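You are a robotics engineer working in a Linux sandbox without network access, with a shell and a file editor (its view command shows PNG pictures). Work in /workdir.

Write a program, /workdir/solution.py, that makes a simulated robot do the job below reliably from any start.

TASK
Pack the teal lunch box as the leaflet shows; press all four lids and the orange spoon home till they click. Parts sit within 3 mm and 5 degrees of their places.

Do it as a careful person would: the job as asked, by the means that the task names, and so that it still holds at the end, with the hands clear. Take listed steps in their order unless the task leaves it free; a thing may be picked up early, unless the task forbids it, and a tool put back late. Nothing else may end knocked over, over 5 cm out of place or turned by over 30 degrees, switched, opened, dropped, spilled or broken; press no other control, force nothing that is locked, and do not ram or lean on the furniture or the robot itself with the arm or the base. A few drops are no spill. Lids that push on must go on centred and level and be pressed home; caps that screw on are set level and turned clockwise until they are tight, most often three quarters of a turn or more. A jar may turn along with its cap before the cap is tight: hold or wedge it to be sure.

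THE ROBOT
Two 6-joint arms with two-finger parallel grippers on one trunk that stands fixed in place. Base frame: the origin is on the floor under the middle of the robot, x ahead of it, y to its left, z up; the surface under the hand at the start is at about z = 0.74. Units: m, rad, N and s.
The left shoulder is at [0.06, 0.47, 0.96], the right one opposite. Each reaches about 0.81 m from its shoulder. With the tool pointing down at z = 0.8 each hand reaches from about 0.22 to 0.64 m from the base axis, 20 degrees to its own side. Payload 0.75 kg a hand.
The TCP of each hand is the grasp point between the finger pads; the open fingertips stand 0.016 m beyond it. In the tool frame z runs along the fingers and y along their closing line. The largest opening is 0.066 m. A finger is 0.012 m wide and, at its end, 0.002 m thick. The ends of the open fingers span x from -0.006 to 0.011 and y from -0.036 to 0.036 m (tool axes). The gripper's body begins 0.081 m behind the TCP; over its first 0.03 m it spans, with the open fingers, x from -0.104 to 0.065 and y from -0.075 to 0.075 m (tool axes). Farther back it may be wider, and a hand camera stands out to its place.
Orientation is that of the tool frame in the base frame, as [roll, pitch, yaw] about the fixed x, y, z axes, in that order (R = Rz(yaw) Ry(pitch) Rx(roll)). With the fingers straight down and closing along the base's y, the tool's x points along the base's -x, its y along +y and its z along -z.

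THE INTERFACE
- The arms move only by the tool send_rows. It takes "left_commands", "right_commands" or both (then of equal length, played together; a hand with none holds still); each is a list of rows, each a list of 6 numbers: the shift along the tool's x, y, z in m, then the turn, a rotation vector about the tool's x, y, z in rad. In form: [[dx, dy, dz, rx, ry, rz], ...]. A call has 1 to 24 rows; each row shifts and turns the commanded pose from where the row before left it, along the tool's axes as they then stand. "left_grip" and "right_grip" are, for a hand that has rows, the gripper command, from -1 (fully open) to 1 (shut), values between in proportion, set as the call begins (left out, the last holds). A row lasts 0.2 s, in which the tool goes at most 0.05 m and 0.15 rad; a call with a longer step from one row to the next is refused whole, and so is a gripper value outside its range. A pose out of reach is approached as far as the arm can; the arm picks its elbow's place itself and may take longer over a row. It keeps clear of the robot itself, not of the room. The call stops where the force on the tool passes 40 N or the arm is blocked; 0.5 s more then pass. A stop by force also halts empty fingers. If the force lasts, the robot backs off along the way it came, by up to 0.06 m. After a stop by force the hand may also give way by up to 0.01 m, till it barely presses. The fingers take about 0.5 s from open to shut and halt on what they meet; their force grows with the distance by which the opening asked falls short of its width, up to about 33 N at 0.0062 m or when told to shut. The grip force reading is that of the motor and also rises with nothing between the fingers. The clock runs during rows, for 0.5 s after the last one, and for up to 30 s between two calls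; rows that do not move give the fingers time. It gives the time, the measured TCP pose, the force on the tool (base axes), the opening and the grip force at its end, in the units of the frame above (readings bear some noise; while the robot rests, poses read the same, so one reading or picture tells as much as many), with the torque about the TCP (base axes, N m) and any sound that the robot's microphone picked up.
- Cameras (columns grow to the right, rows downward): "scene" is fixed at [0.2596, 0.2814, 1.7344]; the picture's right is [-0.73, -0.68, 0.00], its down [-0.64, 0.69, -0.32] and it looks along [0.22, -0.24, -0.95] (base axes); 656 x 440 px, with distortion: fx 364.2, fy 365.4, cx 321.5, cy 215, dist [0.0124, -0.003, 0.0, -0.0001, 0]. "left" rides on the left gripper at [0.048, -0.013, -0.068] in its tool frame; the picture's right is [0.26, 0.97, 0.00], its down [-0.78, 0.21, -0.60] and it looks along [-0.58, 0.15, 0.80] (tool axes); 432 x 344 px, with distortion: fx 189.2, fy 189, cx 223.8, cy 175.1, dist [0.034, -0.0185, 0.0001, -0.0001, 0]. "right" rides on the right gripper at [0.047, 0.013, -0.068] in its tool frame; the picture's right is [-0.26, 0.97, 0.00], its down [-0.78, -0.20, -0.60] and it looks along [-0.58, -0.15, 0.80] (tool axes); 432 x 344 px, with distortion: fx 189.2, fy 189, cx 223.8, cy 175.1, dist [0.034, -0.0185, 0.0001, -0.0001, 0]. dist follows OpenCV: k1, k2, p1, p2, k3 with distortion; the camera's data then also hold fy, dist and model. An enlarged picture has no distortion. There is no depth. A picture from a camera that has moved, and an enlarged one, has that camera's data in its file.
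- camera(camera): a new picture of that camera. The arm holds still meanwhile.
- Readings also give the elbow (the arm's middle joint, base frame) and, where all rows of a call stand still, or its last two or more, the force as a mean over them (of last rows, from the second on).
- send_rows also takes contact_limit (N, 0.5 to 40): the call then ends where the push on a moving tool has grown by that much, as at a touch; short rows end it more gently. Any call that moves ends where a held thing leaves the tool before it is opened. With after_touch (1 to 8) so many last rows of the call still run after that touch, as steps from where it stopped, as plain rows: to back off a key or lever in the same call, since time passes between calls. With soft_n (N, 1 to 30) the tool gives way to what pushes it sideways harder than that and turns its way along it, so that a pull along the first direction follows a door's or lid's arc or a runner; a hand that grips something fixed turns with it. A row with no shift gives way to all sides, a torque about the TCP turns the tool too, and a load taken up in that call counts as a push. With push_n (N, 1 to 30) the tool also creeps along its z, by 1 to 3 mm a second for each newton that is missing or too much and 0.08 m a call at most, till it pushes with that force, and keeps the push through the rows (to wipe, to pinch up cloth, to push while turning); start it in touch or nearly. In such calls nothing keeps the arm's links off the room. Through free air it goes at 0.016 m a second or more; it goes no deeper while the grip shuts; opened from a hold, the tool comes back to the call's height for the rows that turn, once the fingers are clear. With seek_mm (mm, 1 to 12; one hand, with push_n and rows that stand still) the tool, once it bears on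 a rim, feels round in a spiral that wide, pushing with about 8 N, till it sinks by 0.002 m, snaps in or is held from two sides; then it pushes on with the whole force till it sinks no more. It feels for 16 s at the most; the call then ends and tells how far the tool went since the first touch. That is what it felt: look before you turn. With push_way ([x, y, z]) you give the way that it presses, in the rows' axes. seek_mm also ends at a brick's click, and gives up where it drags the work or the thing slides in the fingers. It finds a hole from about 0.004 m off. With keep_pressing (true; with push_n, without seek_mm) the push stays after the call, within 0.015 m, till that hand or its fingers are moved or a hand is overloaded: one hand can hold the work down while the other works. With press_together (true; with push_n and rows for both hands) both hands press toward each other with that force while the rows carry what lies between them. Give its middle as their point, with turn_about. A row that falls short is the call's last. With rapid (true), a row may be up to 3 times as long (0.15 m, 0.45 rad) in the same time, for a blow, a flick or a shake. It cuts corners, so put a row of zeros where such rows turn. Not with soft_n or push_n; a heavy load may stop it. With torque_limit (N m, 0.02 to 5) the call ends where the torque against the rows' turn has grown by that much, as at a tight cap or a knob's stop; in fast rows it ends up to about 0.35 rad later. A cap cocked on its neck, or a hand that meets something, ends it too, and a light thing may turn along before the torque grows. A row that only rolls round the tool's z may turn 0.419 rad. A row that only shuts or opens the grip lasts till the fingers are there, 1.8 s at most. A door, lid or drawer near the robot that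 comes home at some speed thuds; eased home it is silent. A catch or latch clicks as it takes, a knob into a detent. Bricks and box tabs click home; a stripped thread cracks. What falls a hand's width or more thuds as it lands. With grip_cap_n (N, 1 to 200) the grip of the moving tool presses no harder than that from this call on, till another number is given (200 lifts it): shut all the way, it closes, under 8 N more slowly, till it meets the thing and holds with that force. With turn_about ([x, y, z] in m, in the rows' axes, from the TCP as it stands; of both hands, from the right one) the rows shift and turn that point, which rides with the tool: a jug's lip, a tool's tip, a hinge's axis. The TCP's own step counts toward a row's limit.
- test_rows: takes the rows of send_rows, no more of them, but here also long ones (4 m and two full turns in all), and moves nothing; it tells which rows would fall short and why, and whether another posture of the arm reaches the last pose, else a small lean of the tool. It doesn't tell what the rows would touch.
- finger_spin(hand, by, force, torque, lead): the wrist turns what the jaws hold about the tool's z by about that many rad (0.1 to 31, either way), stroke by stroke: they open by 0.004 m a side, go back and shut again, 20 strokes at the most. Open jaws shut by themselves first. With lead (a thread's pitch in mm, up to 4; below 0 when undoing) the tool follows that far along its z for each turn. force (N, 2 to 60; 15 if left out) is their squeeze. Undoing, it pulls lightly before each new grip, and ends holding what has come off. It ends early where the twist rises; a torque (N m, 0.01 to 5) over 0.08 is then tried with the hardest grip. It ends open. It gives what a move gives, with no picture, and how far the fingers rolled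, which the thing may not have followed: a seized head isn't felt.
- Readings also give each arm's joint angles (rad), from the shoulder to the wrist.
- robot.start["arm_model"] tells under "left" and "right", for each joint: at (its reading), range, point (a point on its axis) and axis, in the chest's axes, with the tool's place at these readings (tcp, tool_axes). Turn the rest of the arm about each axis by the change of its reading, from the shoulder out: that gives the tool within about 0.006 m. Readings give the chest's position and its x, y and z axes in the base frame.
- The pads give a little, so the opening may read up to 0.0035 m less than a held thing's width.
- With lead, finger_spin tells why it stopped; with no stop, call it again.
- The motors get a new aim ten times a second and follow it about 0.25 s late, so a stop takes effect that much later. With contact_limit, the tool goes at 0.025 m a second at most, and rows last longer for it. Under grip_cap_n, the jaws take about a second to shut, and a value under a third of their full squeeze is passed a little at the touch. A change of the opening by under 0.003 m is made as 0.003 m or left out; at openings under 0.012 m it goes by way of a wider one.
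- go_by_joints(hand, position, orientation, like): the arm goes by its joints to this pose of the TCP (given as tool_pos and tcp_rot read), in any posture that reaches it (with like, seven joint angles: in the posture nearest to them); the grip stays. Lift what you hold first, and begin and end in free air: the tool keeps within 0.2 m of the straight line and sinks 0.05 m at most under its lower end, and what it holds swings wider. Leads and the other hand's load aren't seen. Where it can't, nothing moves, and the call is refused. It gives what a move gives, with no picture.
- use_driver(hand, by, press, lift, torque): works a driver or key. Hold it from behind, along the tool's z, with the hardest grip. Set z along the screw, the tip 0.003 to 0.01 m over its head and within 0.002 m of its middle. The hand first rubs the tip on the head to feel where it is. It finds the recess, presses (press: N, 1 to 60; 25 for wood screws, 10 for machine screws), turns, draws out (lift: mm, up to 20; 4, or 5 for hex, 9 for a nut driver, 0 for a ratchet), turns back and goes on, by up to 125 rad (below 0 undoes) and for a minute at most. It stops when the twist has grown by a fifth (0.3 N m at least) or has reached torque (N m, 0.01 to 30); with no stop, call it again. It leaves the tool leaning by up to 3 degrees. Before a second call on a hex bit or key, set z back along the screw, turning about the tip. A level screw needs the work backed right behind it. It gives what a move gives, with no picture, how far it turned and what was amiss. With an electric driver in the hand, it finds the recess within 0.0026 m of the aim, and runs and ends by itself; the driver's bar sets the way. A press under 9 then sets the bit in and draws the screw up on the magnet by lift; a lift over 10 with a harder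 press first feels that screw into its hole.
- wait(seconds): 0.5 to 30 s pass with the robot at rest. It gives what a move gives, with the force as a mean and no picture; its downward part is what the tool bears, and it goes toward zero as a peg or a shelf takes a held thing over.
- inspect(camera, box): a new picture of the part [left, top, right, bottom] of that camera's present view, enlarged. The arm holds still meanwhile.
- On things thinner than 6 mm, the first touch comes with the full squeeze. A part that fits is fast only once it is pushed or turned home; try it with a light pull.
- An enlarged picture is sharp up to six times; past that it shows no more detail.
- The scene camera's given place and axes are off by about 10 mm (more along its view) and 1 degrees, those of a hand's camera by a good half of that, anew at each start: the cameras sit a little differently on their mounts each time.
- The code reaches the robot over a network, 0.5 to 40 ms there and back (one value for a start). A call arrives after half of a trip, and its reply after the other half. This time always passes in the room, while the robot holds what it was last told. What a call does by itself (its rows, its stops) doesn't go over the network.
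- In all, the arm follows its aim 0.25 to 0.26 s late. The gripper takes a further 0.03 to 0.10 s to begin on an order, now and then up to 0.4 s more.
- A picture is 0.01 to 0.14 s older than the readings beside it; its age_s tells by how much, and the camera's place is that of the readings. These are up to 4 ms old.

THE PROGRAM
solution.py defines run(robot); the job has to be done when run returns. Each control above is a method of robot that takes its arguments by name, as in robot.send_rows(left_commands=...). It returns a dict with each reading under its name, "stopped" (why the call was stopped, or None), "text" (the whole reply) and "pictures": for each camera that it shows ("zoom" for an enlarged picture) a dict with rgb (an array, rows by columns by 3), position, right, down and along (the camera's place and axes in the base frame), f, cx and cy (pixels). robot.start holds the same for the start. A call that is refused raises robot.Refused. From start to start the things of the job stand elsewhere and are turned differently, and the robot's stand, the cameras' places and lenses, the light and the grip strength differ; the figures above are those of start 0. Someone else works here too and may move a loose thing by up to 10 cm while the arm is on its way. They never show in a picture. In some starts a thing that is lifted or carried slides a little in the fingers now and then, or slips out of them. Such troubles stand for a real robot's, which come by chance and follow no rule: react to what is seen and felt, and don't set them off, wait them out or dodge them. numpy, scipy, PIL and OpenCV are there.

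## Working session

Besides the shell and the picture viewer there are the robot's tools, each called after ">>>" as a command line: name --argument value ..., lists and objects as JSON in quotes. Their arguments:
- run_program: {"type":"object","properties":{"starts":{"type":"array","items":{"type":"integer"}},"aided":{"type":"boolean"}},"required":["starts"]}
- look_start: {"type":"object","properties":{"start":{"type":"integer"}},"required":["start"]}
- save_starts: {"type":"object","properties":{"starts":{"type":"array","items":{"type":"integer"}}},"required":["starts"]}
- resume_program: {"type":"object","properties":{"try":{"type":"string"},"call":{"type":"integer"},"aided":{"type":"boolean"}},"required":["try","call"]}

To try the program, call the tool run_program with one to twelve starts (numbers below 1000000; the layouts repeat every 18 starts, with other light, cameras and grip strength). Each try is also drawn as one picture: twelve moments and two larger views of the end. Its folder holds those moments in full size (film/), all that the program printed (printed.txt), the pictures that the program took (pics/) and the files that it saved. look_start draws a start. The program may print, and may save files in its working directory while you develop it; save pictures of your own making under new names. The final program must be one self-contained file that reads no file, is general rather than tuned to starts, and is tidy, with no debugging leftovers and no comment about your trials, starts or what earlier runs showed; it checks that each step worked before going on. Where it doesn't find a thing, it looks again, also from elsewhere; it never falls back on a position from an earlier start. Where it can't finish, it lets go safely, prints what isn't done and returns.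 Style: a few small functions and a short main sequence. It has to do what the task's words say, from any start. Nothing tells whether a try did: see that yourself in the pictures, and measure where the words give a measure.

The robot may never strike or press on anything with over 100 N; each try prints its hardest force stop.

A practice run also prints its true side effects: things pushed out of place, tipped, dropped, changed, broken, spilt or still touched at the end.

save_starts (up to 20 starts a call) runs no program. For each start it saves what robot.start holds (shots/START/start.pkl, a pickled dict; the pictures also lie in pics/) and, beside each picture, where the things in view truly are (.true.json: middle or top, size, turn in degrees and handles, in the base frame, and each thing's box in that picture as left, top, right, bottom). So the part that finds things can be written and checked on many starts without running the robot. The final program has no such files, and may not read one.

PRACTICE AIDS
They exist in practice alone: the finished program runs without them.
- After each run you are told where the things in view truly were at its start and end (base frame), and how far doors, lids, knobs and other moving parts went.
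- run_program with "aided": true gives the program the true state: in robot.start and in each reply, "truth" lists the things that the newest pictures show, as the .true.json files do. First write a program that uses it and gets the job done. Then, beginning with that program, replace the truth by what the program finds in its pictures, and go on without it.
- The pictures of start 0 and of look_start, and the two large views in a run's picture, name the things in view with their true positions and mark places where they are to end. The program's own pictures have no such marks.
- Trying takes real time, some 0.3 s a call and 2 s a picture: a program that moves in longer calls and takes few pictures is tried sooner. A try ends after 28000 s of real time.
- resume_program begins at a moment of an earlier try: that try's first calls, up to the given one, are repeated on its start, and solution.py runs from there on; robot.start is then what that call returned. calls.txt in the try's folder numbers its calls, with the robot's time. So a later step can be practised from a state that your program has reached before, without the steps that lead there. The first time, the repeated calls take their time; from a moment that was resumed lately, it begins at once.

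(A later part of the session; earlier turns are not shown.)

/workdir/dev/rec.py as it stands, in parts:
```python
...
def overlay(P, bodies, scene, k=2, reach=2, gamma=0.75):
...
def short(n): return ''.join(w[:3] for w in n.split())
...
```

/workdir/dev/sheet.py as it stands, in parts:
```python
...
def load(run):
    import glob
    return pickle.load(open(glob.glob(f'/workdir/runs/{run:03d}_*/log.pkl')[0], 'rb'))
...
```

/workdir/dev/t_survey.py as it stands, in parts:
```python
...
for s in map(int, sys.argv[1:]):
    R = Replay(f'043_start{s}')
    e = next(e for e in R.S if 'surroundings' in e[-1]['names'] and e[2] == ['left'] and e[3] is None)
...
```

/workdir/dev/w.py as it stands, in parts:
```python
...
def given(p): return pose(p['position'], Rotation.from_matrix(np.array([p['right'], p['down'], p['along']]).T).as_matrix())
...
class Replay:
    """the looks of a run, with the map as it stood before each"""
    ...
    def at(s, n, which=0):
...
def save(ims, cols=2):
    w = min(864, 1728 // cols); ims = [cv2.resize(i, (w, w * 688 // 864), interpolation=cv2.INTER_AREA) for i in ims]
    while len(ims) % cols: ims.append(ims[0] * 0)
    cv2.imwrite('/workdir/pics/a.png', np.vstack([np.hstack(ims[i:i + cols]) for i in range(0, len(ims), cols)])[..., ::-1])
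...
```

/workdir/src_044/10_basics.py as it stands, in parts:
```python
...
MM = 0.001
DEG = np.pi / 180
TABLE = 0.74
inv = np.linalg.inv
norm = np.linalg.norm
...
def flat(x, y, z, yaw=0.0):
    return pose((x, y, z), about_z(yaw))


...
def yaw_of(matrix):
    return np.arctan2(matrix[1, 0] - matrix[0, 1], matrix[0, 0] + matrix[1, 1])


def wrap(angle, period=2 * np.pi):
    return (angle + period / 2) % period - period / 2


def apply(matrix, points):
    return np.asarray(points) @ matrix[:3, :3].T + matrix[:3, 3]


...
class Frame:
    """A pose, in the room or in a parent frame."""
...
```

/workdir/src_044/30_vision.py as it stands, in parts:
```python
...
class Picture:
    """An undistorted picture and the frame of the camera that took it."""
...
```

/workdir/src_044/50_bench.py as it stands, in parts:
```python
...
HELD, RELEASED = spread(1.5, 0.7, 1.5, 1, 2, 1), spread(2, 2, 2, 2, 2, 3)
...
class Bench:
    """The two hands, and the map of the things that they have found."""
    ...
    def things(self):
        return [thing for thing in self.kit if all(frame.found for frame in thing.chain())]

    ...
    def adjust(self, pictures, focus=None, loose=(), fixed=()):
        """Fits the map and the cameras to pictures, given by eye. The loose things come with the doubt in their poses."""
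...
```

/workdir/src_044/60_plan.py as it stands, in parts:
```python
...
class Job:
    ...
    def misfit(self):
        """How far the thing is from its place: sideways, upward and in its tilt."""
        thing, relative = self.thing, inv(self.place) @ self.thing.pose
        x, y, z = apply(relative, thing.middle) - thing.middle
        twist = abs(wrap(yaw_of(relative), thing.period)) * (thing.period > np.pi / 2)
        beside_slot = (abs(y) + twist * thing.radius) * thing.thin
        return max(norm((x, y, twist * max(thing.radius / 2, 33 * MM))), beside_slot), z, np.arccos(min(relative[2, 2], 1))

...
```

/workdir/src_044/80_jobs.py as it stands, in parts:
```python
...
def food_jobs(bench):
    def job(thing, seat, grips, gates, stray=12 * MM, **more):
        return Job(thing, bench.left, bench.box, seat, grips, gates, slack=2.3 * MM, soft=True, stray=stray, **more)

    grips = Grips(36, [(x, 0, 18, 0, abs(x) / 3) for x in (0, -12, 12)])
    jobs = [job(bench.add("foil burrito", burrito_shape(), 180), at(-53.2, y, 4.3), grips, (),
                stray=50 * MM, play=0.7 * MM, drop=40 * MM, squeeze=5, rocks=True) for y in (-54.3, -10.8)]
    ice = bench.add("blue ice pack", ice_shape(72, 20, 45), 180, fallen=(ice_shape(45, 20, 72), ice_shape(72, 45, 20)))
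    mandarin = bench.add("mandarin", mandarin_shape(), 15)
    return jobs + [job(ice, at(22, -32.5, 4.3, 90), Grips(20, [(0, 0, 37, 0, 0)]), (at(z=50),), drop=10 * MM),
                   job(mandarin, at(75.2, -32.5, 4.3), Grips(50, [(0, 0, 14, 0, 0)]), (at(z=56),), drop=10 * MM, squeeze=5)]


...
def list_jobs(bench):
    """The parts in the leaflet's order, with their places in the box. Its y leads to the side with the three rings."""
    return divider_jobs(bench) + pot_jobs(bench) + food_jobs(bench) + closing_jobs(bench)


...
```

```bash
cd /workdir && cat src/40_arm.py
```

```text
# ---------------------------------------------------------------- arms and hands

FAST, GENTLE, SLOW = 0.2, 0.06, 0.025  # m/s
TIP = np.array([3.8, 0, 16]) * MM  # the point between the fingertips
WIDE_OPEN = 65.9 * MM
ARM_JOINTS = np.array([1, 1, 1, 0, 0, 0])
WRIST_BAND = 0.009  # the wrist moves in jerks of about this size
UNFIT = 40  # a plan that costs this much can't be carried out


class Link:
    """The robot's controls, with a count of the clicks that it has heard."""

    def __init__(self, robot):
        self.robot, self.start, self.clicks = robot, robot.start, 0

    def call(self, control, **arguments):
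        try:
            reply = getattr(self.robot, control)(**arguments)
        except self.robot.Refused as refusal:
            raise Trouble(f"the robot refused: {refusal}") from refusal
        self.clicks += any(sound in str(reply.get("heard")) for sound in ("snap", "click"))
        return reply


class Arm:
    """Kinematics of one arm, and moves that allow for the sag and the friction of its joints. Poses are as read."""

    STIFFNESS = np.array([43, 230, 180, 12, 60, 10])
    SAG = np.array([0, 46, 19, 100, 90, 0]) * 1e-3  # how far the weight turns each joint, for each metre of its lever
    FRICTION = np.array([4.7, 0, 9.5, 5, 4.5, 5]) * 1e-3  # how far each joint trails its aim; the shoulder by a share of its sag
    TRIM = np.array([14, 22, 36, 16, 16, 16]) * 1e-3  # how much may be learnt on top of these

    def __init__(self, robot, side):
        self.robot, self.side, self.sign = robot, side, 1 if side == "right" else -1
        model = robot.start["arm_model"][side]
        shoulder, elbow, wrist = np.array(model["point"])[[1, 3, 5]]
        self.shoulder = shoulder + robot.start["chest position"]
        self.upper, self.fore, self.length = norm(elbow - shoulder), norm(wrist - elbow), norm(model["tcp"] - wrist)
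        self.bend = np.arctan2(norm((elbow - shoulder)[:2]), (elbow - shoulder)[2]) - model["at"][1]
        self.limits = np.delete(model["range"], 2, axis=0).T
        self.trim = np.zeros((2, 6))
        self.note(robot.start)
        self.command = self.read

    def note(self, reply):
        """Takes the joint angles from both kinds of reading."""
        joints = np.delete(reply[self.side + "_joint angles"], 2)
        tool = pose(reply[self.side + "_tool_pos"], Rotation.from_euler("xyz", reply[self.side + "_tcp_rot"]).as_matrix())
        weights = np.repeat([3, 0.6], 3)
        slopes = self.jacobian(joints) * weights[:, None]
        self.q = joints + np.linalg.solve(slopes.T @ slopes + np.eye(6), slopes.T @ (weights * offset(self.forward(joints), tool)))
        self.read, self.width = self.forward(self.q), reply[self.side + "_grip_width"]

    def forward(self, q):
        base = about_z(self.sign * q[0])
        upper, fore = base @ about_y(q[1] + self.bend), base @ about_y(q[1] + q[2])
        tool = fore @ about_z(self.sign * q[3]) @ about_y(q[4]) @ about_z(self.sign * q[5])
        return pose(self.shoulder + self.upper * upper[:, 2] + self.fore * fore[:, 2] + self.length * tool[:, 2], tool)

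    def jacobian(self, q, spot=(0, 0, 0)):
        """How a spot on the tool shifts and turns with each joint."""
        here, *near = (self.forward(q + step) @ pose(spot) for step in 1e-5 * np.eye(7, 6, -1))
        return np.array([offset(here, there) for there in near]).T / 1e-5

    def solve(self, tool):
        """Joint angles for a tool pose, with the arm stretched toward it if it is too far."""
        to_wrist = tool[:3, 3] - self.length * tool[:3, 2] - self.shoulder
        heading, distance = np.arctan2(to_wrist[1], to_wrist[0]), norm(to_wrist)
        slope = np.arctan2(norm(to_wrist[:2]), to_wrist[2])
        upper, fore = (np.arccos(min((a * a + distance ** 2 - b * b) / (2 * a * distance), 1))
                       for a, b in ((self.upper, self.fore), (self.fore, self.upper)))
        m = (about_z(heading) @ about_y(slope + fore)).T @ tool[:3, :3]
        return np.array([self.sign * heading, slope - upper - self.bend, upper + fore + self.bend,
                         self.sign * np.arctan2(m[1, 2], m[0, 2]), np.arccos(min(m[2, 2], 1)),
                         self.sign * np.arctan2(m[2, 1], -m[2, 0])])

    def slack(self, q):
        """How far the joints stay from their ends, from a stretched arm and from a straight wrist."""
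        return min((q - self.limits[0]).min(), (self.limits[1] - q).min(), (q[2] - self.bend - 0.12) / 2, q[4] - 0.15)

    def nearest(self, tool, bend=-np.inf):
        """Joint angles for a tool pose, which is drawn in as far as it is out of reach and raised till the wrist has a bend."""
        inward = pose(0.002 * (self.shoulder - tool[:3, 3]) * (1, 1, 0))
        for _ in range(150):
            q = self.solve(tool)
            too_far = q[1] > self.limits[1, 1] - 0.015 or q[2] < self.bend + 0.14
            if not too_far and q[4] * np.cos(q[3]) > bend:
                break
            tool = inward @ tool if too_far else raised(tool, 2 * MM)
        return q

    def way(self, start, goal, speed):
        """Joint angles, row by row, for a straight way on which the tool turns about the vertical as its wrist allows."""
        shift, change = goal[:3, 3] - start[:3, 3], goal[:3, :3] @ start[:3, :3].T
        short, bend = yaw_of(change), min(0.35, *(q[4] * np.cos(q[3]) for q in map(self.nearest, (start, goal)))) - 0.03
        tilt, ways = Rotation.from_matrix(about_z(-short) @ change).as_rotvec(), []
        for spin in (short, short - np.copysign(2 * np.pi, short))[:1 + (abs(short) > 0.05)]:
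            count = int(max(norm(shift), 0.3 * (abs(spin) + norm(tilt))) / (0.2 * speed)) + 1
            steps = np.r_[0.5, np.ones(count - 1), 0.5] if speed > SLOW else np.ones(count)
            ways.append([self.nearest(pose(start[:3, 3] + s * shift, about_z(s * spin) @ turn(s * tilt) @ start[:3, :3]), bend)
                         for s in np.cumsum(steps) / count])
        return min(ways, key=lambda way: np.abs(np.diff([self.solve(start)] + way, axis=0)).sum())

    def send(self, aims, **options):
        """Commands these joint angles, row by row."""
        rows = []
        for aim in aims:
            step = offset(self.command, self.forward(np.clip(aim, self.limits[0] + 0.004, self.limits[1] - 0.004)))
            parts = int(max(norm(step[:3]) / 0.049, norm(step[3:]) / 0.148)) + 1
            for _ in range(parts):
                rows.append((step.reshape(2, 3) @ self.command[:3, :3] / parts).ravel().tolist())
                self.command = moved(self.command, step / parts)
        for first in range(0, len(rows), 24):
            reply = self.robot.call("send_rows", **{self.side + "_commands": rows[first:first + 24]}, **options)
            self.note(reply)
            if reply["stopped"] or "out of reach" in reply["text"]:
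                self.restart()
                raise Trouble(f"the {self.side} arm fell short: {reply['stopped'] or 'out of reach'}")

    def restart(self):
        """Commands a known pose that keeps the tool where it is, with the arm in its usual posture: the sum of many rows drifts."""
        q, self.command = self.solve(self.read), self.read
        aim = self.forward(np.clip(q + self.leads(q).mean(0), self.limits[0] + 0.01, self.limits[1] - 0.01))
        goal = {"position": aim[:3, 3].tolist(), "orientation": Rotation.from_matrix(aim[:3, :3]).as_euler("xyz").tolist()}
        with suppress(Trouble):
            self.note(self.robot.call("go_by_joints", hand=self.side, like=np.insert(q, 2, 0).tolist(), **goal))
            self.command = aim

    def leads(self, q):
        """By how much its aim has to lead each joint against weight and friction: as it falls, and as it rises."""
        sag = self.SAG * self.jacobian(q, (-0.01, 0, -0.1))[2]
        return sag + np.outer((-1, 1), self.FRICTION + (0, 0.6 * abs(sag[1]), 0, 0, 0, 0)) + self.trim

    def aims(self, way):
        """For each step of a way, aims that lead the joints by what they need to turn in that sense; and the last senses.

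        Where the shoulder or the elbow turns back in a slow move, its friction is first taken up gently.
        """
        steps, aim, last, sense = [], self.solve(self.command), self.q, np.zeros(6)
        for q in way:
            step = (q - last) * (np.abs(q - last) > 0.001)
            sense = np.where(step != 0, np.sign(step), sense)
            lead = np.choose(sense > 0, self.leads(q))
            slack = np.where(sense != 0, last + lead - aim, 0)
            gently = np.abs(slack[1:3]).max() > 0.014 and np.abs(step[:3]).max() < 0.025
            steps.append([aim + share * slack for share in (0.4, 0.75, 1) if gently] + [np.where(sense != 0, q + lead, aim)])
            aim, last = steps[-1][-1], last + step
        return steps, sense

    def steady(self, way, spot, wrist, band):
        """The way of a spot on the tool, with a wrist that keeps its angles while they are within band of the right ones."""
        slopes, steadied = self.jacobian(way[-1], spot)[:3, :3], []
        for q in way:
            wrist = np.clip(wrist, q[3:] - band, q[3:] + band)
            arm, place = q[:3], apply(self.forward(q), spot)
            for _ in range(3):
                arm = arm + np.linalg.solve(slopes, place - apply(self.forward(np.r_[arm, wrist]), spot))
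                arm[2] = max(arm[2], self.bend + 0.1)
            steadied.append(np.r_[arm, wrist])
        return np.array(steadied)

    def swoop(self, top, goal, spot, wrist):
        """Comes down from top to goal with the wrist at these angles, and learns the other joints' leads from how it ends."""
        descent = [self.nearest(top)] + self.way(top, goal, SLOW)
        for _ in range(3):
            wrong = np.abs(wrist - self.q[3:]) > WRIST_BAND
            if wrong.any() or norm((apply(self.read, spot) - apply(top, spot))[:2]) > 4 * MM:
                way = self.way(self.read, top, GENTLE)
                way.append(self.steady(descent[:1], spot, np.where(wrong, wrist, self.q[3:]), np.inf)[0])
                self.follow(np.vstack([self.steady(way[:-1], spot, self.q[3:], 0.06), way[-1]]), learn=np.r_[0, 0, 0, wrong])
        ascent, descent = (self.steady(way, spot, self.q[3:], np.inf) for way in (self.way(self.read, top, GENTLE), descent))
        way = np.vstack([ascent, descent[[0, 0, 0]], descent])
        if abs(descent[-1, 0] - self.q[0]) < 0.0006:
            way[:, 0] = self.q[0]
        else:
            way[len(ascent):, 0] = descent[-1, 0]
            way[len(ascent):len(ascent) + 3, 0] -= (0.014, 0.014, 0.007)
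        self.follow(way, learn=ARM_JOINTS)

    def follow(self, way, learn=0):
        """Goes along a way. The joints to learn adapt their leads to how they end."""
        steps, sense = self.aims(way)
        self.send(sum(steps, []) + steps[-1][-1:])
        change = 0.7 * learn * np.clip(way[-1] - self.q, -self.TRIM / 2, self.TRIM / 2) * np.array([sense < 0, sense > 0])
        change[:, 1:3] = change[:, 1:3].sum(0)  # the arm's weight shifts both leads of the shoulder and the elbow alike
        self.trim = np.clip(self.trim + change, -self.TRIM, self.TRIM)

    def relax(self):
        """Takes all strain off the tool where it stands."""
        self.send(np.linspace(self.solve(self.command), self.q + self.leads(self.q).mean(0), 4)[1:])

    def press(self, force, spot):
        """Presses down with a spot on the tool, harder and harder, till something clicks or gives way."""
        lag = -self.jacobian(self.q, spot)[2] / self.STIFFNESS
        start, clicks, height = self.q + self.leads(self.q).mean(0), self.robot.clicks, apply(self.read, spot)[2]
        try:
            for newtons in np.arange(4, force + 1, 4):
                self.send([start + (newtons - 2) * lag, start + newtons * lag])
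                if self.robot.clicks > clicks or apply(self.read, spot)[2] < height - 18 * MM:
                    break
        except Trouble:
            pass  # the robot's own limit on force has ended the push
        self.relax()


class Eye:
    """A camera on a tool, whose pose in the map is in some doubt, from 0 to 1."""

    def mount(self, robot, side, tool):
        self.robot, self.side, self.lens, self.load = robot, side, robot.start["pictures"][side], None
        axes = Rotation.from_matrix(np.transpose([self.lens[key] for key in ("right", "down", "along")])).as_matrix()
        place = pose(self.lens["position"], axes)
        self.tool = tool or Frame(place)
        self.camera = Frame(inv(self.tool.pose) @ place, self.tool)

    def picture(self, points=None):
        """A picture of the whole view, or of the part of it that shows these points."""
        whole = Picture(self.lens, self.camera)
        size, middle = whole.size, whole.size / 2
        if points is not None:
            pixels = np.clip(whole.project(points)[0], 0, size)
            size = size * np.clip(((np.ptp(pixels, axis=0) + 10 + 24 * self.doubt) / size).max(), 0.25, 1)
            middle = np.clip((pixels.min(0) + pixels.max(0)) / 2, size / 2, whole.size - size / 2)
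        box = np.round(np.r_[middle - size / 2, middle + size / 2]).astype(int).tolist()
        return Picture(self.robot.call("inspect", camera=self.side, box=box)["pictures"]["zoom"], self.camera)


class Overhead(Eye):
    """The fixed camera above the table."""

    def __init__(self, robot):
        self.mount(robot, "scene", None)
        self.doubt, self.fingers = 1, []

    def spread(self):
        return spread(4, 4, 12, 0.25, 0.25, 0.8) * (0.2 + self.doubt)

    def trust(self, doubt):
        self.doubt = doubt


class Hand(Arm, Eye):
    """An arm with its gripper and camera. Poses are those of the map: the bias is what the readings lack."""

    OPENINGS = (0, 4, 15.8, 33.1, 50, 65.9), (1, 0.9, 0.5, 0, -0.5, -1)
    CAMERA_SIDES = np.array([(60, 25, -90), (60, -25, -90)]) * MM
    PLATFORM_EDGE = np.array([0.177, 0, 0.855])  # the camera stays ahead of it or above it

    def __init__(self, robot, side):
        self.memories, self.tool = [(np.eye(4), np.zeros(6), 1.0)], Frame(np.eye(4))  # readings with their bias and its doubt
        self.fingers, self.palm = [Body("finger", finger_shape(way)) for way in (1, -1)], Body("palm", palm_shape())
        self.parts = self.fingers + [self.palm]
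        self.edges = [np.vstack([piece.edges(spacing) for piece in part.pieces])
                      for part, spacing in zip(self.parts, (4 * MM, 4 * MM, 12 * MM))]
        for part in self.parts:
            part.parent = self.tool
        self.forearm = Body("forearm", forearm_shape())
        super().__init__(robot, side)
        self.mount(robot, side, self.tool)

    def note(self, reply):
        super().note(reply)
        self.bias, self.doubt = self.recall(self.read)
        self.tool.local = moved(self.read, self.bias)
        for finger, way in zip(self.fingers, (1, -1)):
            finger.local = pose((0, way * self.width / 2, 0))
        axes = about_z(self.sign * self.q[0]) @ about_y(self.q[1] + self.q[2] + np.pi)
        self.forearm.local = pose(apply(self.tool.pose, (0, 0, -self.length)), axes)

    def recall(self, tool):
        """The bias that was seen nearest to a tool pose, and the doubt in it."""
        readings, biases, doubts = map(np.array, zip(*self.memories))
        doubts += 4 * norm((readings - tool)[:, :3, 3], axis=1) + 0.5 * norm((readings - tool)[:, :3, :3], axis=(1, 2))
        return biases[doubts.argmin()], min(doubts.min(), 1)

    def spread(self):
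        """How far off the tool's pose may be."""
        return spread(8, 8, 8, 1.8, 1.8, 1.8) * (0.12 + self.doubt)

    def trust(self, doubt):
        """Takes the tool's fitted pose as true, with some doubt left. What was seen before counts for less."""
        self.bias, self.doubt = offset(self.read, self.tool.local), doubt
        self.memories = [(read, bias, max(old, 0.4, doubt) + 0.002) for read, bias, old in self.memories]
        self.memories.append((self.read, self.bias, doubt))

    def reading(self, tool):
        return moved(tool, -self.recall(moved(tool, -self.bias))[0])

    def hull(self, width=None):
        """Points all over the gripper and its load, in the tool's axes."""
        half = (0, (self.width if width is None else width) / 2, 0)
        parts = [self.edges[0] + half, self.edges[1] - half, self.edges[2]]
        if self.load and width is None:
            parts += [apply(self.load.local, piece.edges(4 * MM)) for piece in self.load.pieces if piece.planes is not None]
        return np.vstack(parts)

    def strain(self, tools, fine=True):
        """What it costs to take each of these tool poses: little, unless the arm is stretched, the wrist straight or wound up,
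        or the camera close to the robot's platform. For fine work, a stretched arm counts for more.
        """
        tools = pose(-self.bias[:3]) @ tools
        to_wrist = tools[..., :3, 3] - self.length * tools[..., :3, 2] - self.shoulder
        distance, span = norm(to_wrist[..., :2], axis=-1), norm(to_wrist, axis=-1)
        roll, lean = ((to_wrist[..., :2] * tools[..., :2, axis]).sum(-1) / distance for axis in (0, 2))
        roll /= norm(tools[..., :2, 0], axis=-1)
        fore = np.arccos(np.minimum((self.fore ** 2 + span ** 2 - self.upper ** 2) / (2 * self.fore * span), 1))
        bend = np.arctan2(-lean, -tools[..., 2, 2]) + np.pi - np.arctan2(distance, to_wrist[..., 2]) - fore
        room = (apply_each(tools, self.CAMERA_SIDES) - self.PLATFORM_EDGE)[..., ::2].max(-1).min(-1)
        excesses = (distance - 0.535) / 0.025, (distance - 0.566) / 0.006 * fine, (0.5 - bend) / 0.1, (0.025 - room) / 0.007
        unfit = (distance > 0.59) | (roll > 0.85) | (bend < 0.2) | (room < 0.004)
        return (np.maximum(excesses, 0) ** 2).sum(0) + 0.3 * (1 + roll) + UNFIT * unfit

    def route(self, goals, speed):
        stops = [self.read] + [self.reading(goal) for goal in goals]
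        return [self.way(start, goal, speed) for start, goal in zip(stops, stops[1:])]

    def go(self, *goals, speed=GENTLE):
        self.follow(sum(self.route(goals, speed), []))

    def approach(self, top, goal, onward, spot, play):
        """Comes down on goal the same slow way again and again, till a spot on the tool ends within play of its place.

        The wrist is already set for the onward pose, so that it need not move on the way there.
        """
        for _ in range(4):
            self.swoop(self.reading(top), self.reading(goal), spot, self.nearest(self.reading(onward))[3:])
            if self.miss(goal, spot) < play:
                break
        if self.miss(goal, spot) > 7 * MM:
            raise BadHold(f"the {self.side} hand does not get to where it should")

    def miss(self, goal, spot):
        """How far a spot on the tool lies from where it would with the tool at goal. Height counts for less."""
        return norm((apply(self.tool.pose, spot) - apply(goal, spot)) * (1, 1, 0.3))

    def lower(self, spot, *goals, urge=3 * MM):
        """Brings a spot on the tool down through the goals in short stages. Tells whether nothing held it up.

        Where the tool falls behind, its aim is led by up to urge.
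        """
        stages = [stage for way in self.route(goals, SLOW) for stage in np.array_split(way, (len(way) + 1) // 2)]
        still = np.abs(stages[-1][-1] - self.q)[3:].max() < 3.5 * WRIST_BAND
        way = self.steady(np.vstack(stages), spot, self.q[3:], np.inf if still else 1.5 * WRIST_BAND)
        way[:, 0] = np.where(np.maximum.accumulate(np.abs(way[:, 0] - self.q[0])) < 0.002, self.q[0], way[:, 0])
        steps, slopes, trim = self.aims(way)[0], self.jacobian(way[-1], spot)[:3, :3], np.zeros(3)
        for stage in stages:
            self.send([aim + np.r_[np.linalg.solve(slopes, trim), 0, 0, 0] for _ in stage for aim in steps.pop(0)])
            miss = apply(self.forward(stage[-1]), spot) - apply(self.read, spot)
            if miss[2] < -5 * MM:
                return False
            trim = np.clip(trim + 0.6 * miss, -urge, urge)
        return True

    def wriggle(self, spot, goal, sway):
        """Takes a spot on the tool a short way down, while the arm's turn and the wrist's bend sway it to and fro."""
        way = self.steady(np.linspace(self.q, self.nearest(self.reading(goal)), 21)[1:], spot, self.q[3:], np.inf)
        swing = np.linalg.solve(self.jacobian(self.q, spot)[:2, [0, 4]], sway[:2])
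        way[:, [0, 4]] += np.outer(np.sin(np.arange(1, 21) * np.pi / 4), swing)
        self.follow(way)

    def shift(self, goal, spot):
        """Takes a spot on the tool a short way, with a still wrist."""
        self.follow(self.steady(self.route([goal], SLOW)[0], spot, self.q[3:], np.inf))

    def holds(self, width):
        return max(width - 5 * MM, 0.9 * MM) < self.width < width + 4 * MM

    def grip(self, width, squeeze=200):
        order = float(np.interp(width / MM, *self.OPENINGS))
        self.send([self.solve(self.command)] * (3 if squeeze > 8 else 9), grip_cap_n=squeeze, **{self.side + "_grip": order})

    def view(self, spot, distance, elevation, aside=0):
        """The tool pose from which the camera sees spot clear of the fingers, drawn toward the shoulder if need be."""
        x, y, _ = spot - self.shoulder
        eye = spot - distance * about_z(np.arctan2(y, x) + aside * DEG) @ about_y(elevation * DEG)[:, 0]
        for _ in range(30):
            x, y, z = spot - eye
            rotation = about_z(np.arctan2(y, x)) @ about_y(np.pi / 2 + np.arctan2(-z, np.hypot(x, y)) + 17 * DEG)
            tool = pose(eye - rotation @ self.camera.local[:3, 3], rotation)
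            if self.slack(self.solve(self.reading(tool))) > 0.15:
                break
            eye = eye + 0.04 * (self.shoulder + (0.2, 0, 0.15) - eye)
        return tool

    def find_mount(self):
        """Finds from the empty fingers how the camera sits on the gripper. Tells whether they showed well enough."""
        picture = self.picture()
        guess, lines = Guess({self.camera: spread(5, 5, 5, 0.4, 0.4, 0.4)}), trace(picture, self.fingers, self.parts, spacing=2)
        shifts, _ = best_shifts([(picture, lines, 1)], grid([15 * MM] * 3, 1.2 * MM), 3)
        self.camera.local = pose(-shifts[0] @ self.tool.pose[:3, :3]) @ self.camera.local
        found = min(match.share for match in fit([picture], self.fingers, self.parts, guess).values()) > 0.55
        if not found:
            guess.undo()
        return found
```

```bash
cd /workdir && cat runs/044_start163/pics/200_zoom.json | head -c 600; echo; ./p <<'EOF'
import glob, json, cv2, numpy as np
def lst(run):
    fs = sorted(glob.glob(f'/workdir/runs/{run}/pics/*_zoom.png')); calls = [l.split() for l in open(f'/workdir/runs/{run}/calls.txt')]
    ins = [c for c in calls if c[3] == 'inspect']; print(len(fs), len(ins)); return fs, ins
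fs, ins = lst('044_start163')
out = []
for f, c in zip(fs, ins):
    j = json.load(open(f[:-4] + '.json'))
    if 440 < float(c[1]) < 1030: out.append(f"{f[-12:-9]}@{c[1]}:{np.round(j['position'],2).tolist()}")
print(' '.join(out[::3]))
EOF
```

```text
232 232
323@442.9:[0.32, 0.01, 0.88] 332@456.4:[0.5, 0.29, 0.84] 345@476.1:[0.3, -0.05, 0.85] 351@486.3:[0.18, -0.28, 1.05] 361@498.2:[0.31, -0.05, 0.88] 370@510.5:[0.43, 0.27, 0.83] 385@537.8:[0.33, 0.09, 0.88] 390@546.5:[0.18, -0.28, 1.05] 401@558.1:[0.33, 0.08, 0.89] 417@574.5:[0.18, -0.28, 1.05] 427@589.5:[0.23, -0.33, 1.73] 434@595.7:[0.31, 0.31, 1.24] 450@624.4:[0.32, -0.01, 0.89] 457@636.2:[0.18, -0.28, 1.05] 466@651.4:[0.32, 0.04, 0.84] 474@659.3:[0.18, -0.28, 1.05] 490@684.7:[0.31, -0.03, 0.89] 496@694.3:[0.18, -0.28, 1.05] 506@709.7:[0.31, -0.03, 0.85] 514@717.9:[0.18, -0.28, 1.05] 533@746.1:[0.31, 0.35, 0.89] 545@766.5:[0.18, -0.28, 1.05] 554@786.0:[0.28, 0.11, 0.88] 561@793.3:[0.18, -0.28, 1.05] 571@811.6:[0.39, 0.35, 0.85] 583@832.6:[0.32, 0.11, 0.89] 589@844.1:[0.18, -0.28, 1.05] 602@865.0:[0.17, 0.3, 1.05] 605@867.0:[0.23, -0.33, 1.73] 613@874.3:[0.18, -0.28, 1.05] 625@897.4:[0.28, 0.18, 0.87] 638@914.8:[0.26, -0.01, 0.92] 643@921.3:[0.18, -0.28, 1.05] 654@934.4:[0.26, -0.01, 0.9] 662@948.2:[0.35, 0.22, 0.88] 675@969.7:[0.18, -0.28, 1.05] 683@986.6:[0.32, 0.0, 0.89] 692@993.9:[0.18, -0.28, 1.05] 701@1006.8:[0.29, 0.0, 0.97] 712@1023.9:[0.33, -0.36, 0.84]cat: runs/044_start163/pics/200_zoom.json: No such file or directory
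```

```bash
cd /workdir && ./p <<'EOF'
import glob, json, cv2, numpy as np
def near(run, n, k=0):
    fs = sorted(glob.glob(f'/workdir/runs/{run}/pics/*_zoom.png'))
    return [f for f in fs if int(f[-12:-9]) >= n][k]
fs = [near('044_start163', n, k) for n, k in ((361,0),(361,1),(514,0),(514,1),(701,0),(692,0))]
ims = [cv2.resize(cv2.imread(f), (648, 516)) for f in fs]; print(fs)
cv2.imwrite('/workdir/pics/a.png', np.vstack([np.hstack(ims[:3]), np.hstack(ims[3:])]))
EOF
```

```text
['/workdir/runs/044_start163/pics/361_zoom.png', '/workdir/runs/044_start163/pics/362_zoom.png', '/workdir/runs/044_start163/pics/514_zoom.png', '/workdir/runs/044_start163/pics/527_zoom.png', '/workdir/runs/044_start163/pics/701_zoom.png', '/workdir/runs/044_start163/pics/692_zoom.png']
```

View /workdir/pics/a.png

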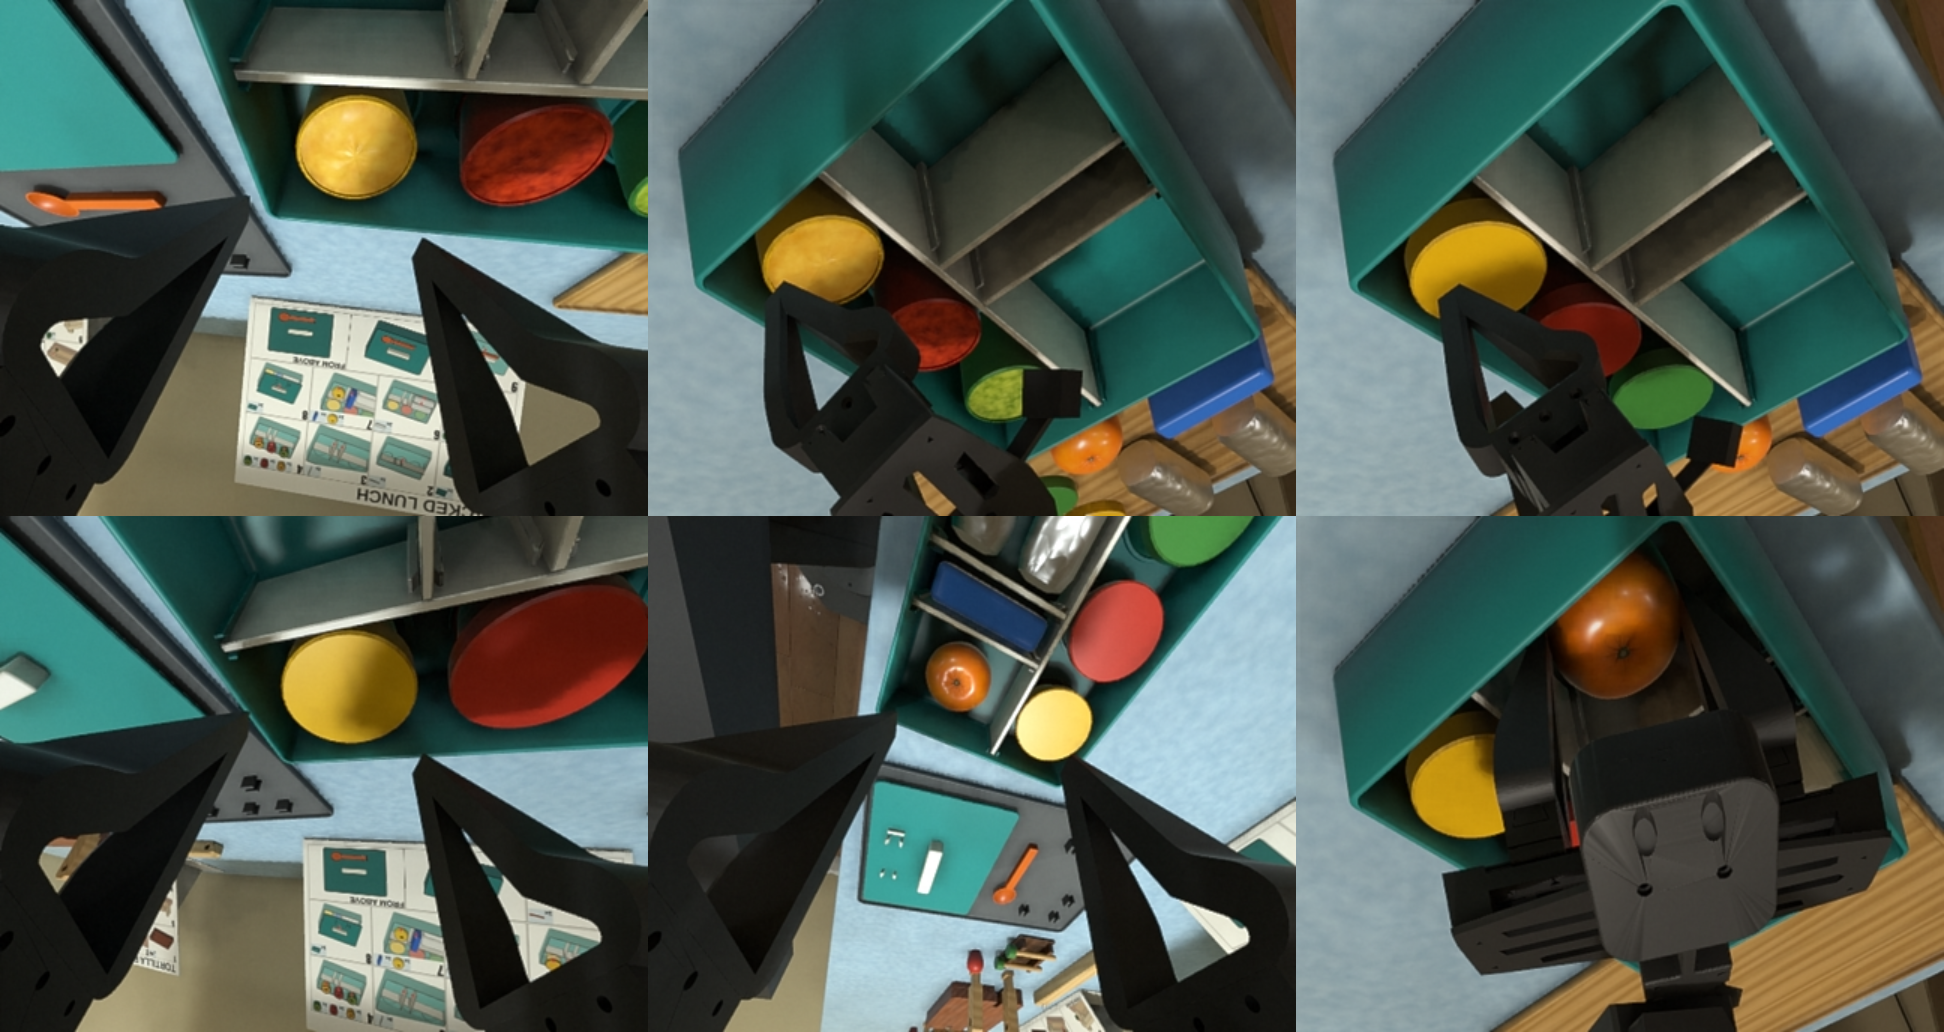

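```bash
cd /workdir && ./p <<'EOF'
import glob, pickle, numpy as np
rows = []
for d in sorted(glob.glob('/workdir/runs/0[2-4]*/log.pkl')):
    try: L = pickle.load(open(d, 'rb'))
    except Exception as e: continue
    box = None; hist = {}
    for i, e in enumerate(L):
        T = e[2].get('truth') or []
        box = next((x for x in T if x['name'] == 'teal lunch box'), box)
        for x in T:
            if x['name'].endswith(' pot') and box:
                a = np.radians(box['yaw']); R = np.array([[np.cos(a), np.sin(a)], [-np.sin(a), np.cos(a)]])
                p = R @ (np.array(x['centre'][:2]) - box['centre'][:2]) * 1000 - ({'g': -70, 'r': 0, 'y': 70}[x['name'][0]], 45)
                if np.hypot(*p) < 8 and x['centre'][2] < 0.769 and e[2].get('left_grip_width', 0) > 0.06:
                    h = hist.setdefault(x['name'], []); s = (round(x['centre'][2] * 1000), x.get('tilt') or 0)
                    if not h or h[-1][1:3] != s: h.append((i, *s, p.round(1).tolist()))
    for n, h in hist.items():
        rows.append(1)
        if any(z > 764 or t > 1 for _, z, t, _ in h): print(d.split('/')[-2], n, h[:6])
print(len(rows))
EOF
```

```text
265
```

```bash
cd /workdir && cat runs/044_start163/pics/362_zoom.json; echo; cat runs/044_start163/pics/000_right.json | head -c 700; echo; cat > dev/t_seat2.py <<'EOF'
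from w import *
import w
for s in map(int, sys.argv[1:]):
    R = Replay(f'043_start{s}')
    for e in R.S:
        lo = e[-2]
        if len(lo) == 1 and e[-1]['names'][next(iter(lo))] == 'foil burrito' and np.allclose(next(iter(lo.values())), RELEASED):
            b, jobs, P, f, l = R.at(e[0], [x for x in R.S if x[0] == e[0]].index(e) if False else 0)
            if not l: continue
            t = next(iter(l)); j = next(j for j in jobs if j.thing is t)
            M = b.adjust(P, f, l); a, h, tilt = j.misfit(); rel = inv(j.place) @ t.pose
            print(s, e[0], f'aside {a/MM:.1f} h {h/MM:.1f} tilt {tilt/DEG:.1f}', 'roll/pitch', (rel[2, 1] / DEG).round(1), (rel[2, 0] / DEG).round(1), f'share {M[t].share:.2f}', flush=True)
EOF
export OMP_NUM_THREADS=1; (cd dev; python3 t_seat2.py 148 149 150 151 152 153 > /tmp/a.txt 2>&1 &) ; (cd dev; timeout 300 python3 t_seat2.py 154 155 156 157 158 159); sleep 5; cat /tmp/a.txt
```

```text
{"position": [0.1799, -0.2774, 1.0457], "right": [-0.7308, 0.6504, 0.2072], "down": [0.2756, 0.0034, 0.9613], "along": [0.6245, 0.7596, -0.1818], "f": 556.0, "cx": 224.0, "cy": 508.5, "age_s": 0.029}
{"position": [0.2245, -0.0846, 1.141], "right": [0.2497, 0.9681, -0.0215], "down": [0.7845, -0.1892, 0.5906], "along": [0.5676, -0.1643, -0.8068], "f": 189.2, "cx": 223.8, "cy": 175.1, "fy": 189.0, "dist": [0.034, -0.0185, 0.0001, -0.0001, 0], "model": "radial", "age_s": 0.044}
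154 229 aside 9.7 h 0.5 tilt 0.3 roll/pitch 0.2 -0.1 share 0.88
154 251 aside 9.1 h 0.3 tilt 1.1 roll/pitch -1.0 -0.6 share 0.86
154 277 aside 6.7 h -0.7 tilt 0.3 roll/pitch 0.0 -0.3 share 0.82
154 307 aside 8.3 h 0.4 tilt 1.2 roll/pitch -0.6 -1.0 share 0.77
154 334 aside 4.9 h -0.8 tilt 0.5 roll/pitch 0.2 -0.4 share 0.86
154 359 aside 7.1 h 0.6 tilt 1.3 roll/pitch -1.3 -0.2 share 0.83
154 388 aside 4.4 h -0.7 tilt 0.8 roll/pitch 0.2 -0.8 share 0.80
154 415 aside 5.9 h 0.1 tilt 1.1 roll/pitch -0.7 -0.8 share 0.85
154 443 aside 2.2 h 0.3 tilt 2.0 roll/pitch -1.9 -0.6 share 0.80
154 484 aside 4.5 h 1.2 tilt 3.6 roll/pitch -3.6 -0.8 share 0.64
154 511 aside 3.7 h 0.8 tilt 1.3 roll/pitch -1.3 0.1 share 0.69
154 538 aside 1.8 h 1.5 tilt 1.6 roll/pitch -0.2 -1.6 share 0.74
155 229 aside 3.7 h 0.1 tilt 0.5 roll/pitch -0.5 0.2 share 0.75
155 265 aside 1.5 h 0.3 tilt 2.2 roll/pitch -2.2 0.4 share 0.75
155 388 aside 36.7 h -3.7 tilt 1.6 roll/pitch -0.9 -1.3 share 0.72
155 426 aside 0.0 h 0.0 tilt 0.0 roll/pitch -0.0 0.0 share 0.00
155 518 aside 18.1 h 2.4 tilt 1.0 roll/pitch -0.5 -0.9 share 0.46
155 546 aside 0.0 h -0.0 tilt 0.0 roll/pitch -0.0 -0.0 share 0.00
156 275 aside 5.0 h 0.2 tilt 2.6 roll/pitch -2.6 0.2 share 0.70
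156 303 aside 1.9 h 0.4 tilt 1.1 roll/pitch 1.1 0.2 share 0.82
156 341 aside 2.3 h 0.4 tilt 0.5 roll/pitch 0.5 -0.1 share 0.65
156 365 aside 1.6 h 0.3 tilt 6.6 roll/pitch 6.6 0.3 share 0.70
157 265 aside 6.8 h 0.4 tilt 4.0 roll/pitch -4.0 0.5 share 0.70
157 293 aside 2.3 h 0.5 tilt 2.9 roll/pitch 2.8 0.7 share 0.79
157 328 aside 5.2 h 0.6 tilt 5.3 roll/pitch -5.3 0.2 share 0.66
157 354 aside 4.9 h 1.0 tilt 1.3 roll/pitch -1.1 -0.7 share 0.70
157 380 aside 2.6 h 1.6 tilt 1.3 roll/pitch -0.7 -1.1 share 0.68
158 251 aside 6.0 h 0.7 tilt 0.1 roll/pitch -0.1 -0.1 share 0.84
158 275 aside 5.7 h 0.1 tilt 0.8 roll/pitch -0.8 -0.3 share 0.87
158 298 aside 3.8 h -0.4 tilt 1.0 roll/pitch -1.0 -0.3 share 0.81
158 326 aside 4.0 h 0.1 tilt 1.6 roll/pitch -1.5 -0.4 share 0.80
158 352 aside 2.4 h -0.4 tilt 0.9 roll/pitch -0.8 -0.5 share 0.75
158 397 aside 3.9 h 1.9 tilt 1.7 roll/pitch -0.8 -1.5 share 0.63
158 419 aside 2.0 h 0.9 tilt 0.4 roll/pitch 0.1 0.4 share 0.59
158 449 aside 1.3 h 0.7 tilt 0.4 roll/pitch -0.2 -0.3 share 0.69
159 298 aside 6.1 h 0.2 tilt 0.2 roll/pitch -0.1 -0.2 share 0.88
159 326 aside 2.4 h 0.3 tilt 1.7 roll/pitch -1.7 -0.0 share 0.81
159 361 aside 6.0 h 0.7 tilt 4.9 roll/pitch -4.8 0.3 share 0.66
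159 389 aside 4.2 h 1.0 tilt 1.1 roll/pitch -1.0 0.4 share 0.64
148 335 aside 1.2 h 0.3 tilt 0.7 roll/pitch 0.1 -0.7 share 0.74
148 372 aside 2.1 h 0.1 tilt 0.6 roll/pitch -0.2 -0.6 share 0.62
149 225 aside 7.2 h 0.4 tilt 3.1 roll/pitch -3.0 0.8 share 0.71
149 252 aside 0.8 h 0.4 tilt 2.7 roll/pitch 2.7 0.3 share 0.79
149 289 aside 3.1 h -0.1 tilt 0.9 roll/pitch 0.1 0.9 share 0.61
150 286 aside 7.6 h 0.8 tilt 1.9 roll/pitch -1.0 1.6 share 0.58
150 312 aside 2.9 h 0.2 tilt 0.8 roll/pitch 0.8 0.3 share 0.77
150 350 aside 2.9 h 1.0 tilt 4.3 roll/pitch -4.3 0.4 share 0.67
150 377 aside 1.8 h 0.6 tilt 4.7 roll/pitch -4.6 -0.4 share 0.72
151 234 aside 7.5 h 0.6 tilt 0.4 roll/pitch -0.2 0.3 share 0.75
151 264 aside 3.1 h 0.4 tilt 1.7 roll/pitch -1.6 -0.6 share 0.73
151 290 aside 2.5 h 0.6 tilt 1.4 roll/pitch -1.4 -0.1 share 0.84
151 322 aside 2.8 h 0.7 tilt 1.1 roll/pitch -1.1 0.1 share 0.82
151 351 aside 3.2 h 0.9 tilt 1.2 roll/pitch -1.2 0.1 share 0.84
151 359 aside 4.4 h 0.1 tilt 0.6 roll/pitch -0.6 0.2 share 0.79
151 381 aside 4.4 h 0.4 tilt 3.1 roll/pitch -3.1 0.3 share 0.84
151 412 aside 3.3 h 0.7 tilt 1.1 roll/pitch -1.1 0.3 share 0.81
151 437 aside 3.8 h 0.7 tilt 0.9 roll/pitch -0.9 0.2 share 0.84
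151 460 aside 4.1 h 0.9 tilt 1.4 roll/pitch -1.4 0.3 share 0.84
151 488 aside 6.0 h 0.4 tilt 3.3 roll/pitch -3.3 0.5 share 0.84
151 514 aside 4.5 h 0.9 tilt 1.4 roll/pitch -1.3 0.4 share 0.86
151 536 aside 6.3 h 0.5 tilt 2.5 roll/pitch -2.5 0.3 share 0.83
151 559 aside 6.0 h 0.3 tilt 3.5 roll/pitch -3.5 0.3 share 0.83
152 239 aside 4.6 h 0.6 tilt 1.5 roll/pitch 0.1 1.5 share 0.67
152 268 aside 1.9 h 0.4 tilt 2.1 roll/pitch 2.1 0.3 share 0.82
152 341 aside 4.1 h 0.9 tilt 3.1 roll/pitch -3.1 0.2 share 0.68
152 374 aside 1.8 h 0.5 tilt 4.1 roll/pitch -4.1 -0.1 share 0.72
153 262 aside 6.0 h 0.2 tilt 3.2 roll/pitch -3.2 0.4 share 0.68
153 289 aside 2.1 h 0.5 tilt 2.4 roll/pitch 2.1 1.1 share 0.81
153 325 aside 4.8 h 0.3 tilt 6.0 roll/pitch -6.0 0.1 share 0.71
153 347 aside 3.2 h 0.6 tilt 2.0 roll/pitch -1.9 0.5 share 0.64
153 374 aside 1.9 h 0.5 tilt 3.4 roll/pitch -3.4 0.1 share 0.73
```

```bash
cd /workdir && cat > dev/meas.py <<'EOF'
from w import *
from PIL import Image
class Free(Overhead):
    def __init__(s, j):
        s.tool = Frame(given(j)); s.camera = Frame(np.eye(4), s.tool); s.doubt, s.fingers, s.load = 1, [], None
    def spread(s): return spread(10, 10, 10, 2, 2, 2) * (0.2 + s.doubt)
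def pics(run):
    return {int(f[-12:-9]): f for f in sorted(glob.glob(f'/workdir/runs/{run}/pics/*_zoom.png'))}
def measure(run, ns, box, upto, loose, doubt=RELEASED, show=None):
    class F: start = Replay('043_start149').L[0][2] if not hasattr(measure, 's') else measure.s
    measure.s = F.start
    b = Bench(F); jobs = list_jobs(b); b.box.local, b.box.found = flat(box[0] * MM, box[1] * MM, TABLE, box[2] * DEG), True
    for j in jobs[:upto]: j.thing.local, j.thing.parent, j.thing.found = j.seat, j.host, True
    b.scene = b.things; P = {}
    for n in ns:
        f = pics(run)[n]; j = json.load(open(f[:-4] + '.json')); e = Free(j); P[e] = Picture(dict(j, rgb=np.array(Image.open(f).convert('RGB'))), e.camera)
    for e in P: b.adjust({e: P[e]}, fixed=[b.box])
    M = b.adjust(P, loose={jobs[k].thing: doubt for k in loose}, fixed=[b.box])
    M = b.adjust(P, loose={jobs[k].thing: doubt for k in loose}, fixed=[b.box])
    out = []
    for k in loose:
        t = jobs[k].thing; rel = inv(b.box.pose) @ t.pose; d = apply(rel, t.middle) - apply(inv(b.box.pose) @ jobs[k].place, t.middle)
        out.append(f'{short(t.name)} d{(d / MM).round(1)} lean{(rel[:2, 2] / DEG).round(1)} yaw{wrap(yaw_of(inv(jobs[k].place) @ t.pose), t.period) / DEG:.1f} s{M[t].share:.2f}')
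    print(run, ns, f'box {M[b.box].share:.2f}', ' | '.join(out))
    if show is not None: show += [overlay(p, b.things(), b.things(), 2) for p in P.values()]
EOF
./p <<'EOF'
from meas import *
S = []
measure('044_start163', [361, 362], (341, 15, -95), 6, [3, 4, 5], spread(2,2,3,4,4,0), S)
print([n for n in pics('044_start163') if 420 < n < 535])
for n in (n for n in pics('044_start167') if n > 740):
    j = json.load(open(pics('044_start167')[n][:-4] + '.json'))
    if j['along'][2] < -0.85 and j['position'][2] < 1.2: print(n, j['position'], end='; ')
save(S)
EOF
```

```text
044_start163 [361, 362] box 0.67 greguapot d[-0.6  1.6 -1.6] lean[-1.4  3. ] yaw-0.0 s0.55 | redsalpot d[ 1.7 -0.6  1.2] lean[1.8 0. ] yaw-0.0 s0.70 | yelquepot d[2.7 1.5 2.6] lean[-3.3 -1.4] yaw0.0 s0.68
[421, 426, 427, 428, 429, 434, 438, 442, 450, 451, 456, 457, 461, 462, 466, 467, 473, 474, 479, 482, 490, 491, 495, 496, 501, 502, 506, 507, 513, 514, 527, 528, 533]
```

```bash
cd /workdir && cat > dev/t_seat3.py <<'EOF'
from w import *
import w
for run in sys.argv[1:]:
    R = Replay(run); out = []
    for e in R.S:
        lo = e[-2]
        if len(lo) == 1 and e[-1]['names'][next(iter(lo))].endswith(' pot') and np.allclose(next(iter(lo.values())), RELEASED):
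            b, jobs, P, f, l = R.at(e[0], 0)
            if not l: continue
            t = next(iter(l)); j = next(j for j in jobs if j.thing is t)
            M = b.adjust(P, f, l); a, h, tilt = j.misfit(); rel = inv(j.place) @ t.pose
            out.append(f'{t.name[0]} a{a/MM:.1f} h{h/MM:.1f} t{tilt/DEG:.1f} f{norm(rel[:2,3])/MM:.1f} s{M[t].share:.2f}')
    print(run, ' | '.join(out), flush=True)
EOF
export OMP_NUM_THREADS=1; ls -d runs/04[12]* runs/039* | tr '\n' ' '; cd dev; (python3 t_seat3.py 043_start{148..153} > /tmp/a.txt 2>&1 &) ; timeout 300 python3 t_seat3.py 043_start{154..159}; sleep 3; cat /tmp/a.txt; cd ..; ./p <<'EOF'
from meas import *
P = pics('044_start167')
for n in (n for n in P if n > 700):
    j = json.load(open(P[n][:-4] + '.json'))
    if j['position'][1] > -0.1 and 0.92 < j['position'][2] < 1.02 : print(n, j['position'], end='; ')
EOF
```

```text
runs/039_start136 runs/039_start137 runs/039_start138 runs/039_start139 runs/039_start140 runs/039_start141 runs/039_start142 runs/039_start143 runs/039_start144 runs/039_start145 runs/039_start146 runs/039_start147 runs/041_start148 runs/041_start149 runs/041_start150 runs/041_start151 runs/041_start152 runs/041_start153 runs/041_start154 runs/041_start155 runs/041_start156 runs/041_start157 runs/041_start158 runs/041_start159 runs/042_start148 runs/042_start149 runs/042_start150 runs/042_start151 runs/042_start152 runs/042_start153 runs/042_start154 runs/042_start155 runs/042_start156 runs/042_start157 runs/042_start158 runs/042_start159 043_start154 
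043_start155 
043_start156 
043_start157 
043_start158 
043_start159 
043_start148 
043_start149 
043_start150 
043_start151 
043_start152 
043_start153 
710 [0.3721, 0.088, 0.9684]; 729 [0.3072, 0.0014, 0.9505]; 733 [0.3083, -0.0044, 0.9221]; 744 [0.3099, -0.0004, 0.9204]; 754 [0.308, -0.0003, 0.9214]; 771 [0.3439, 0.0606, 0.9938]; 837 [0.3358, 0.0338, 0.9929]; 
```

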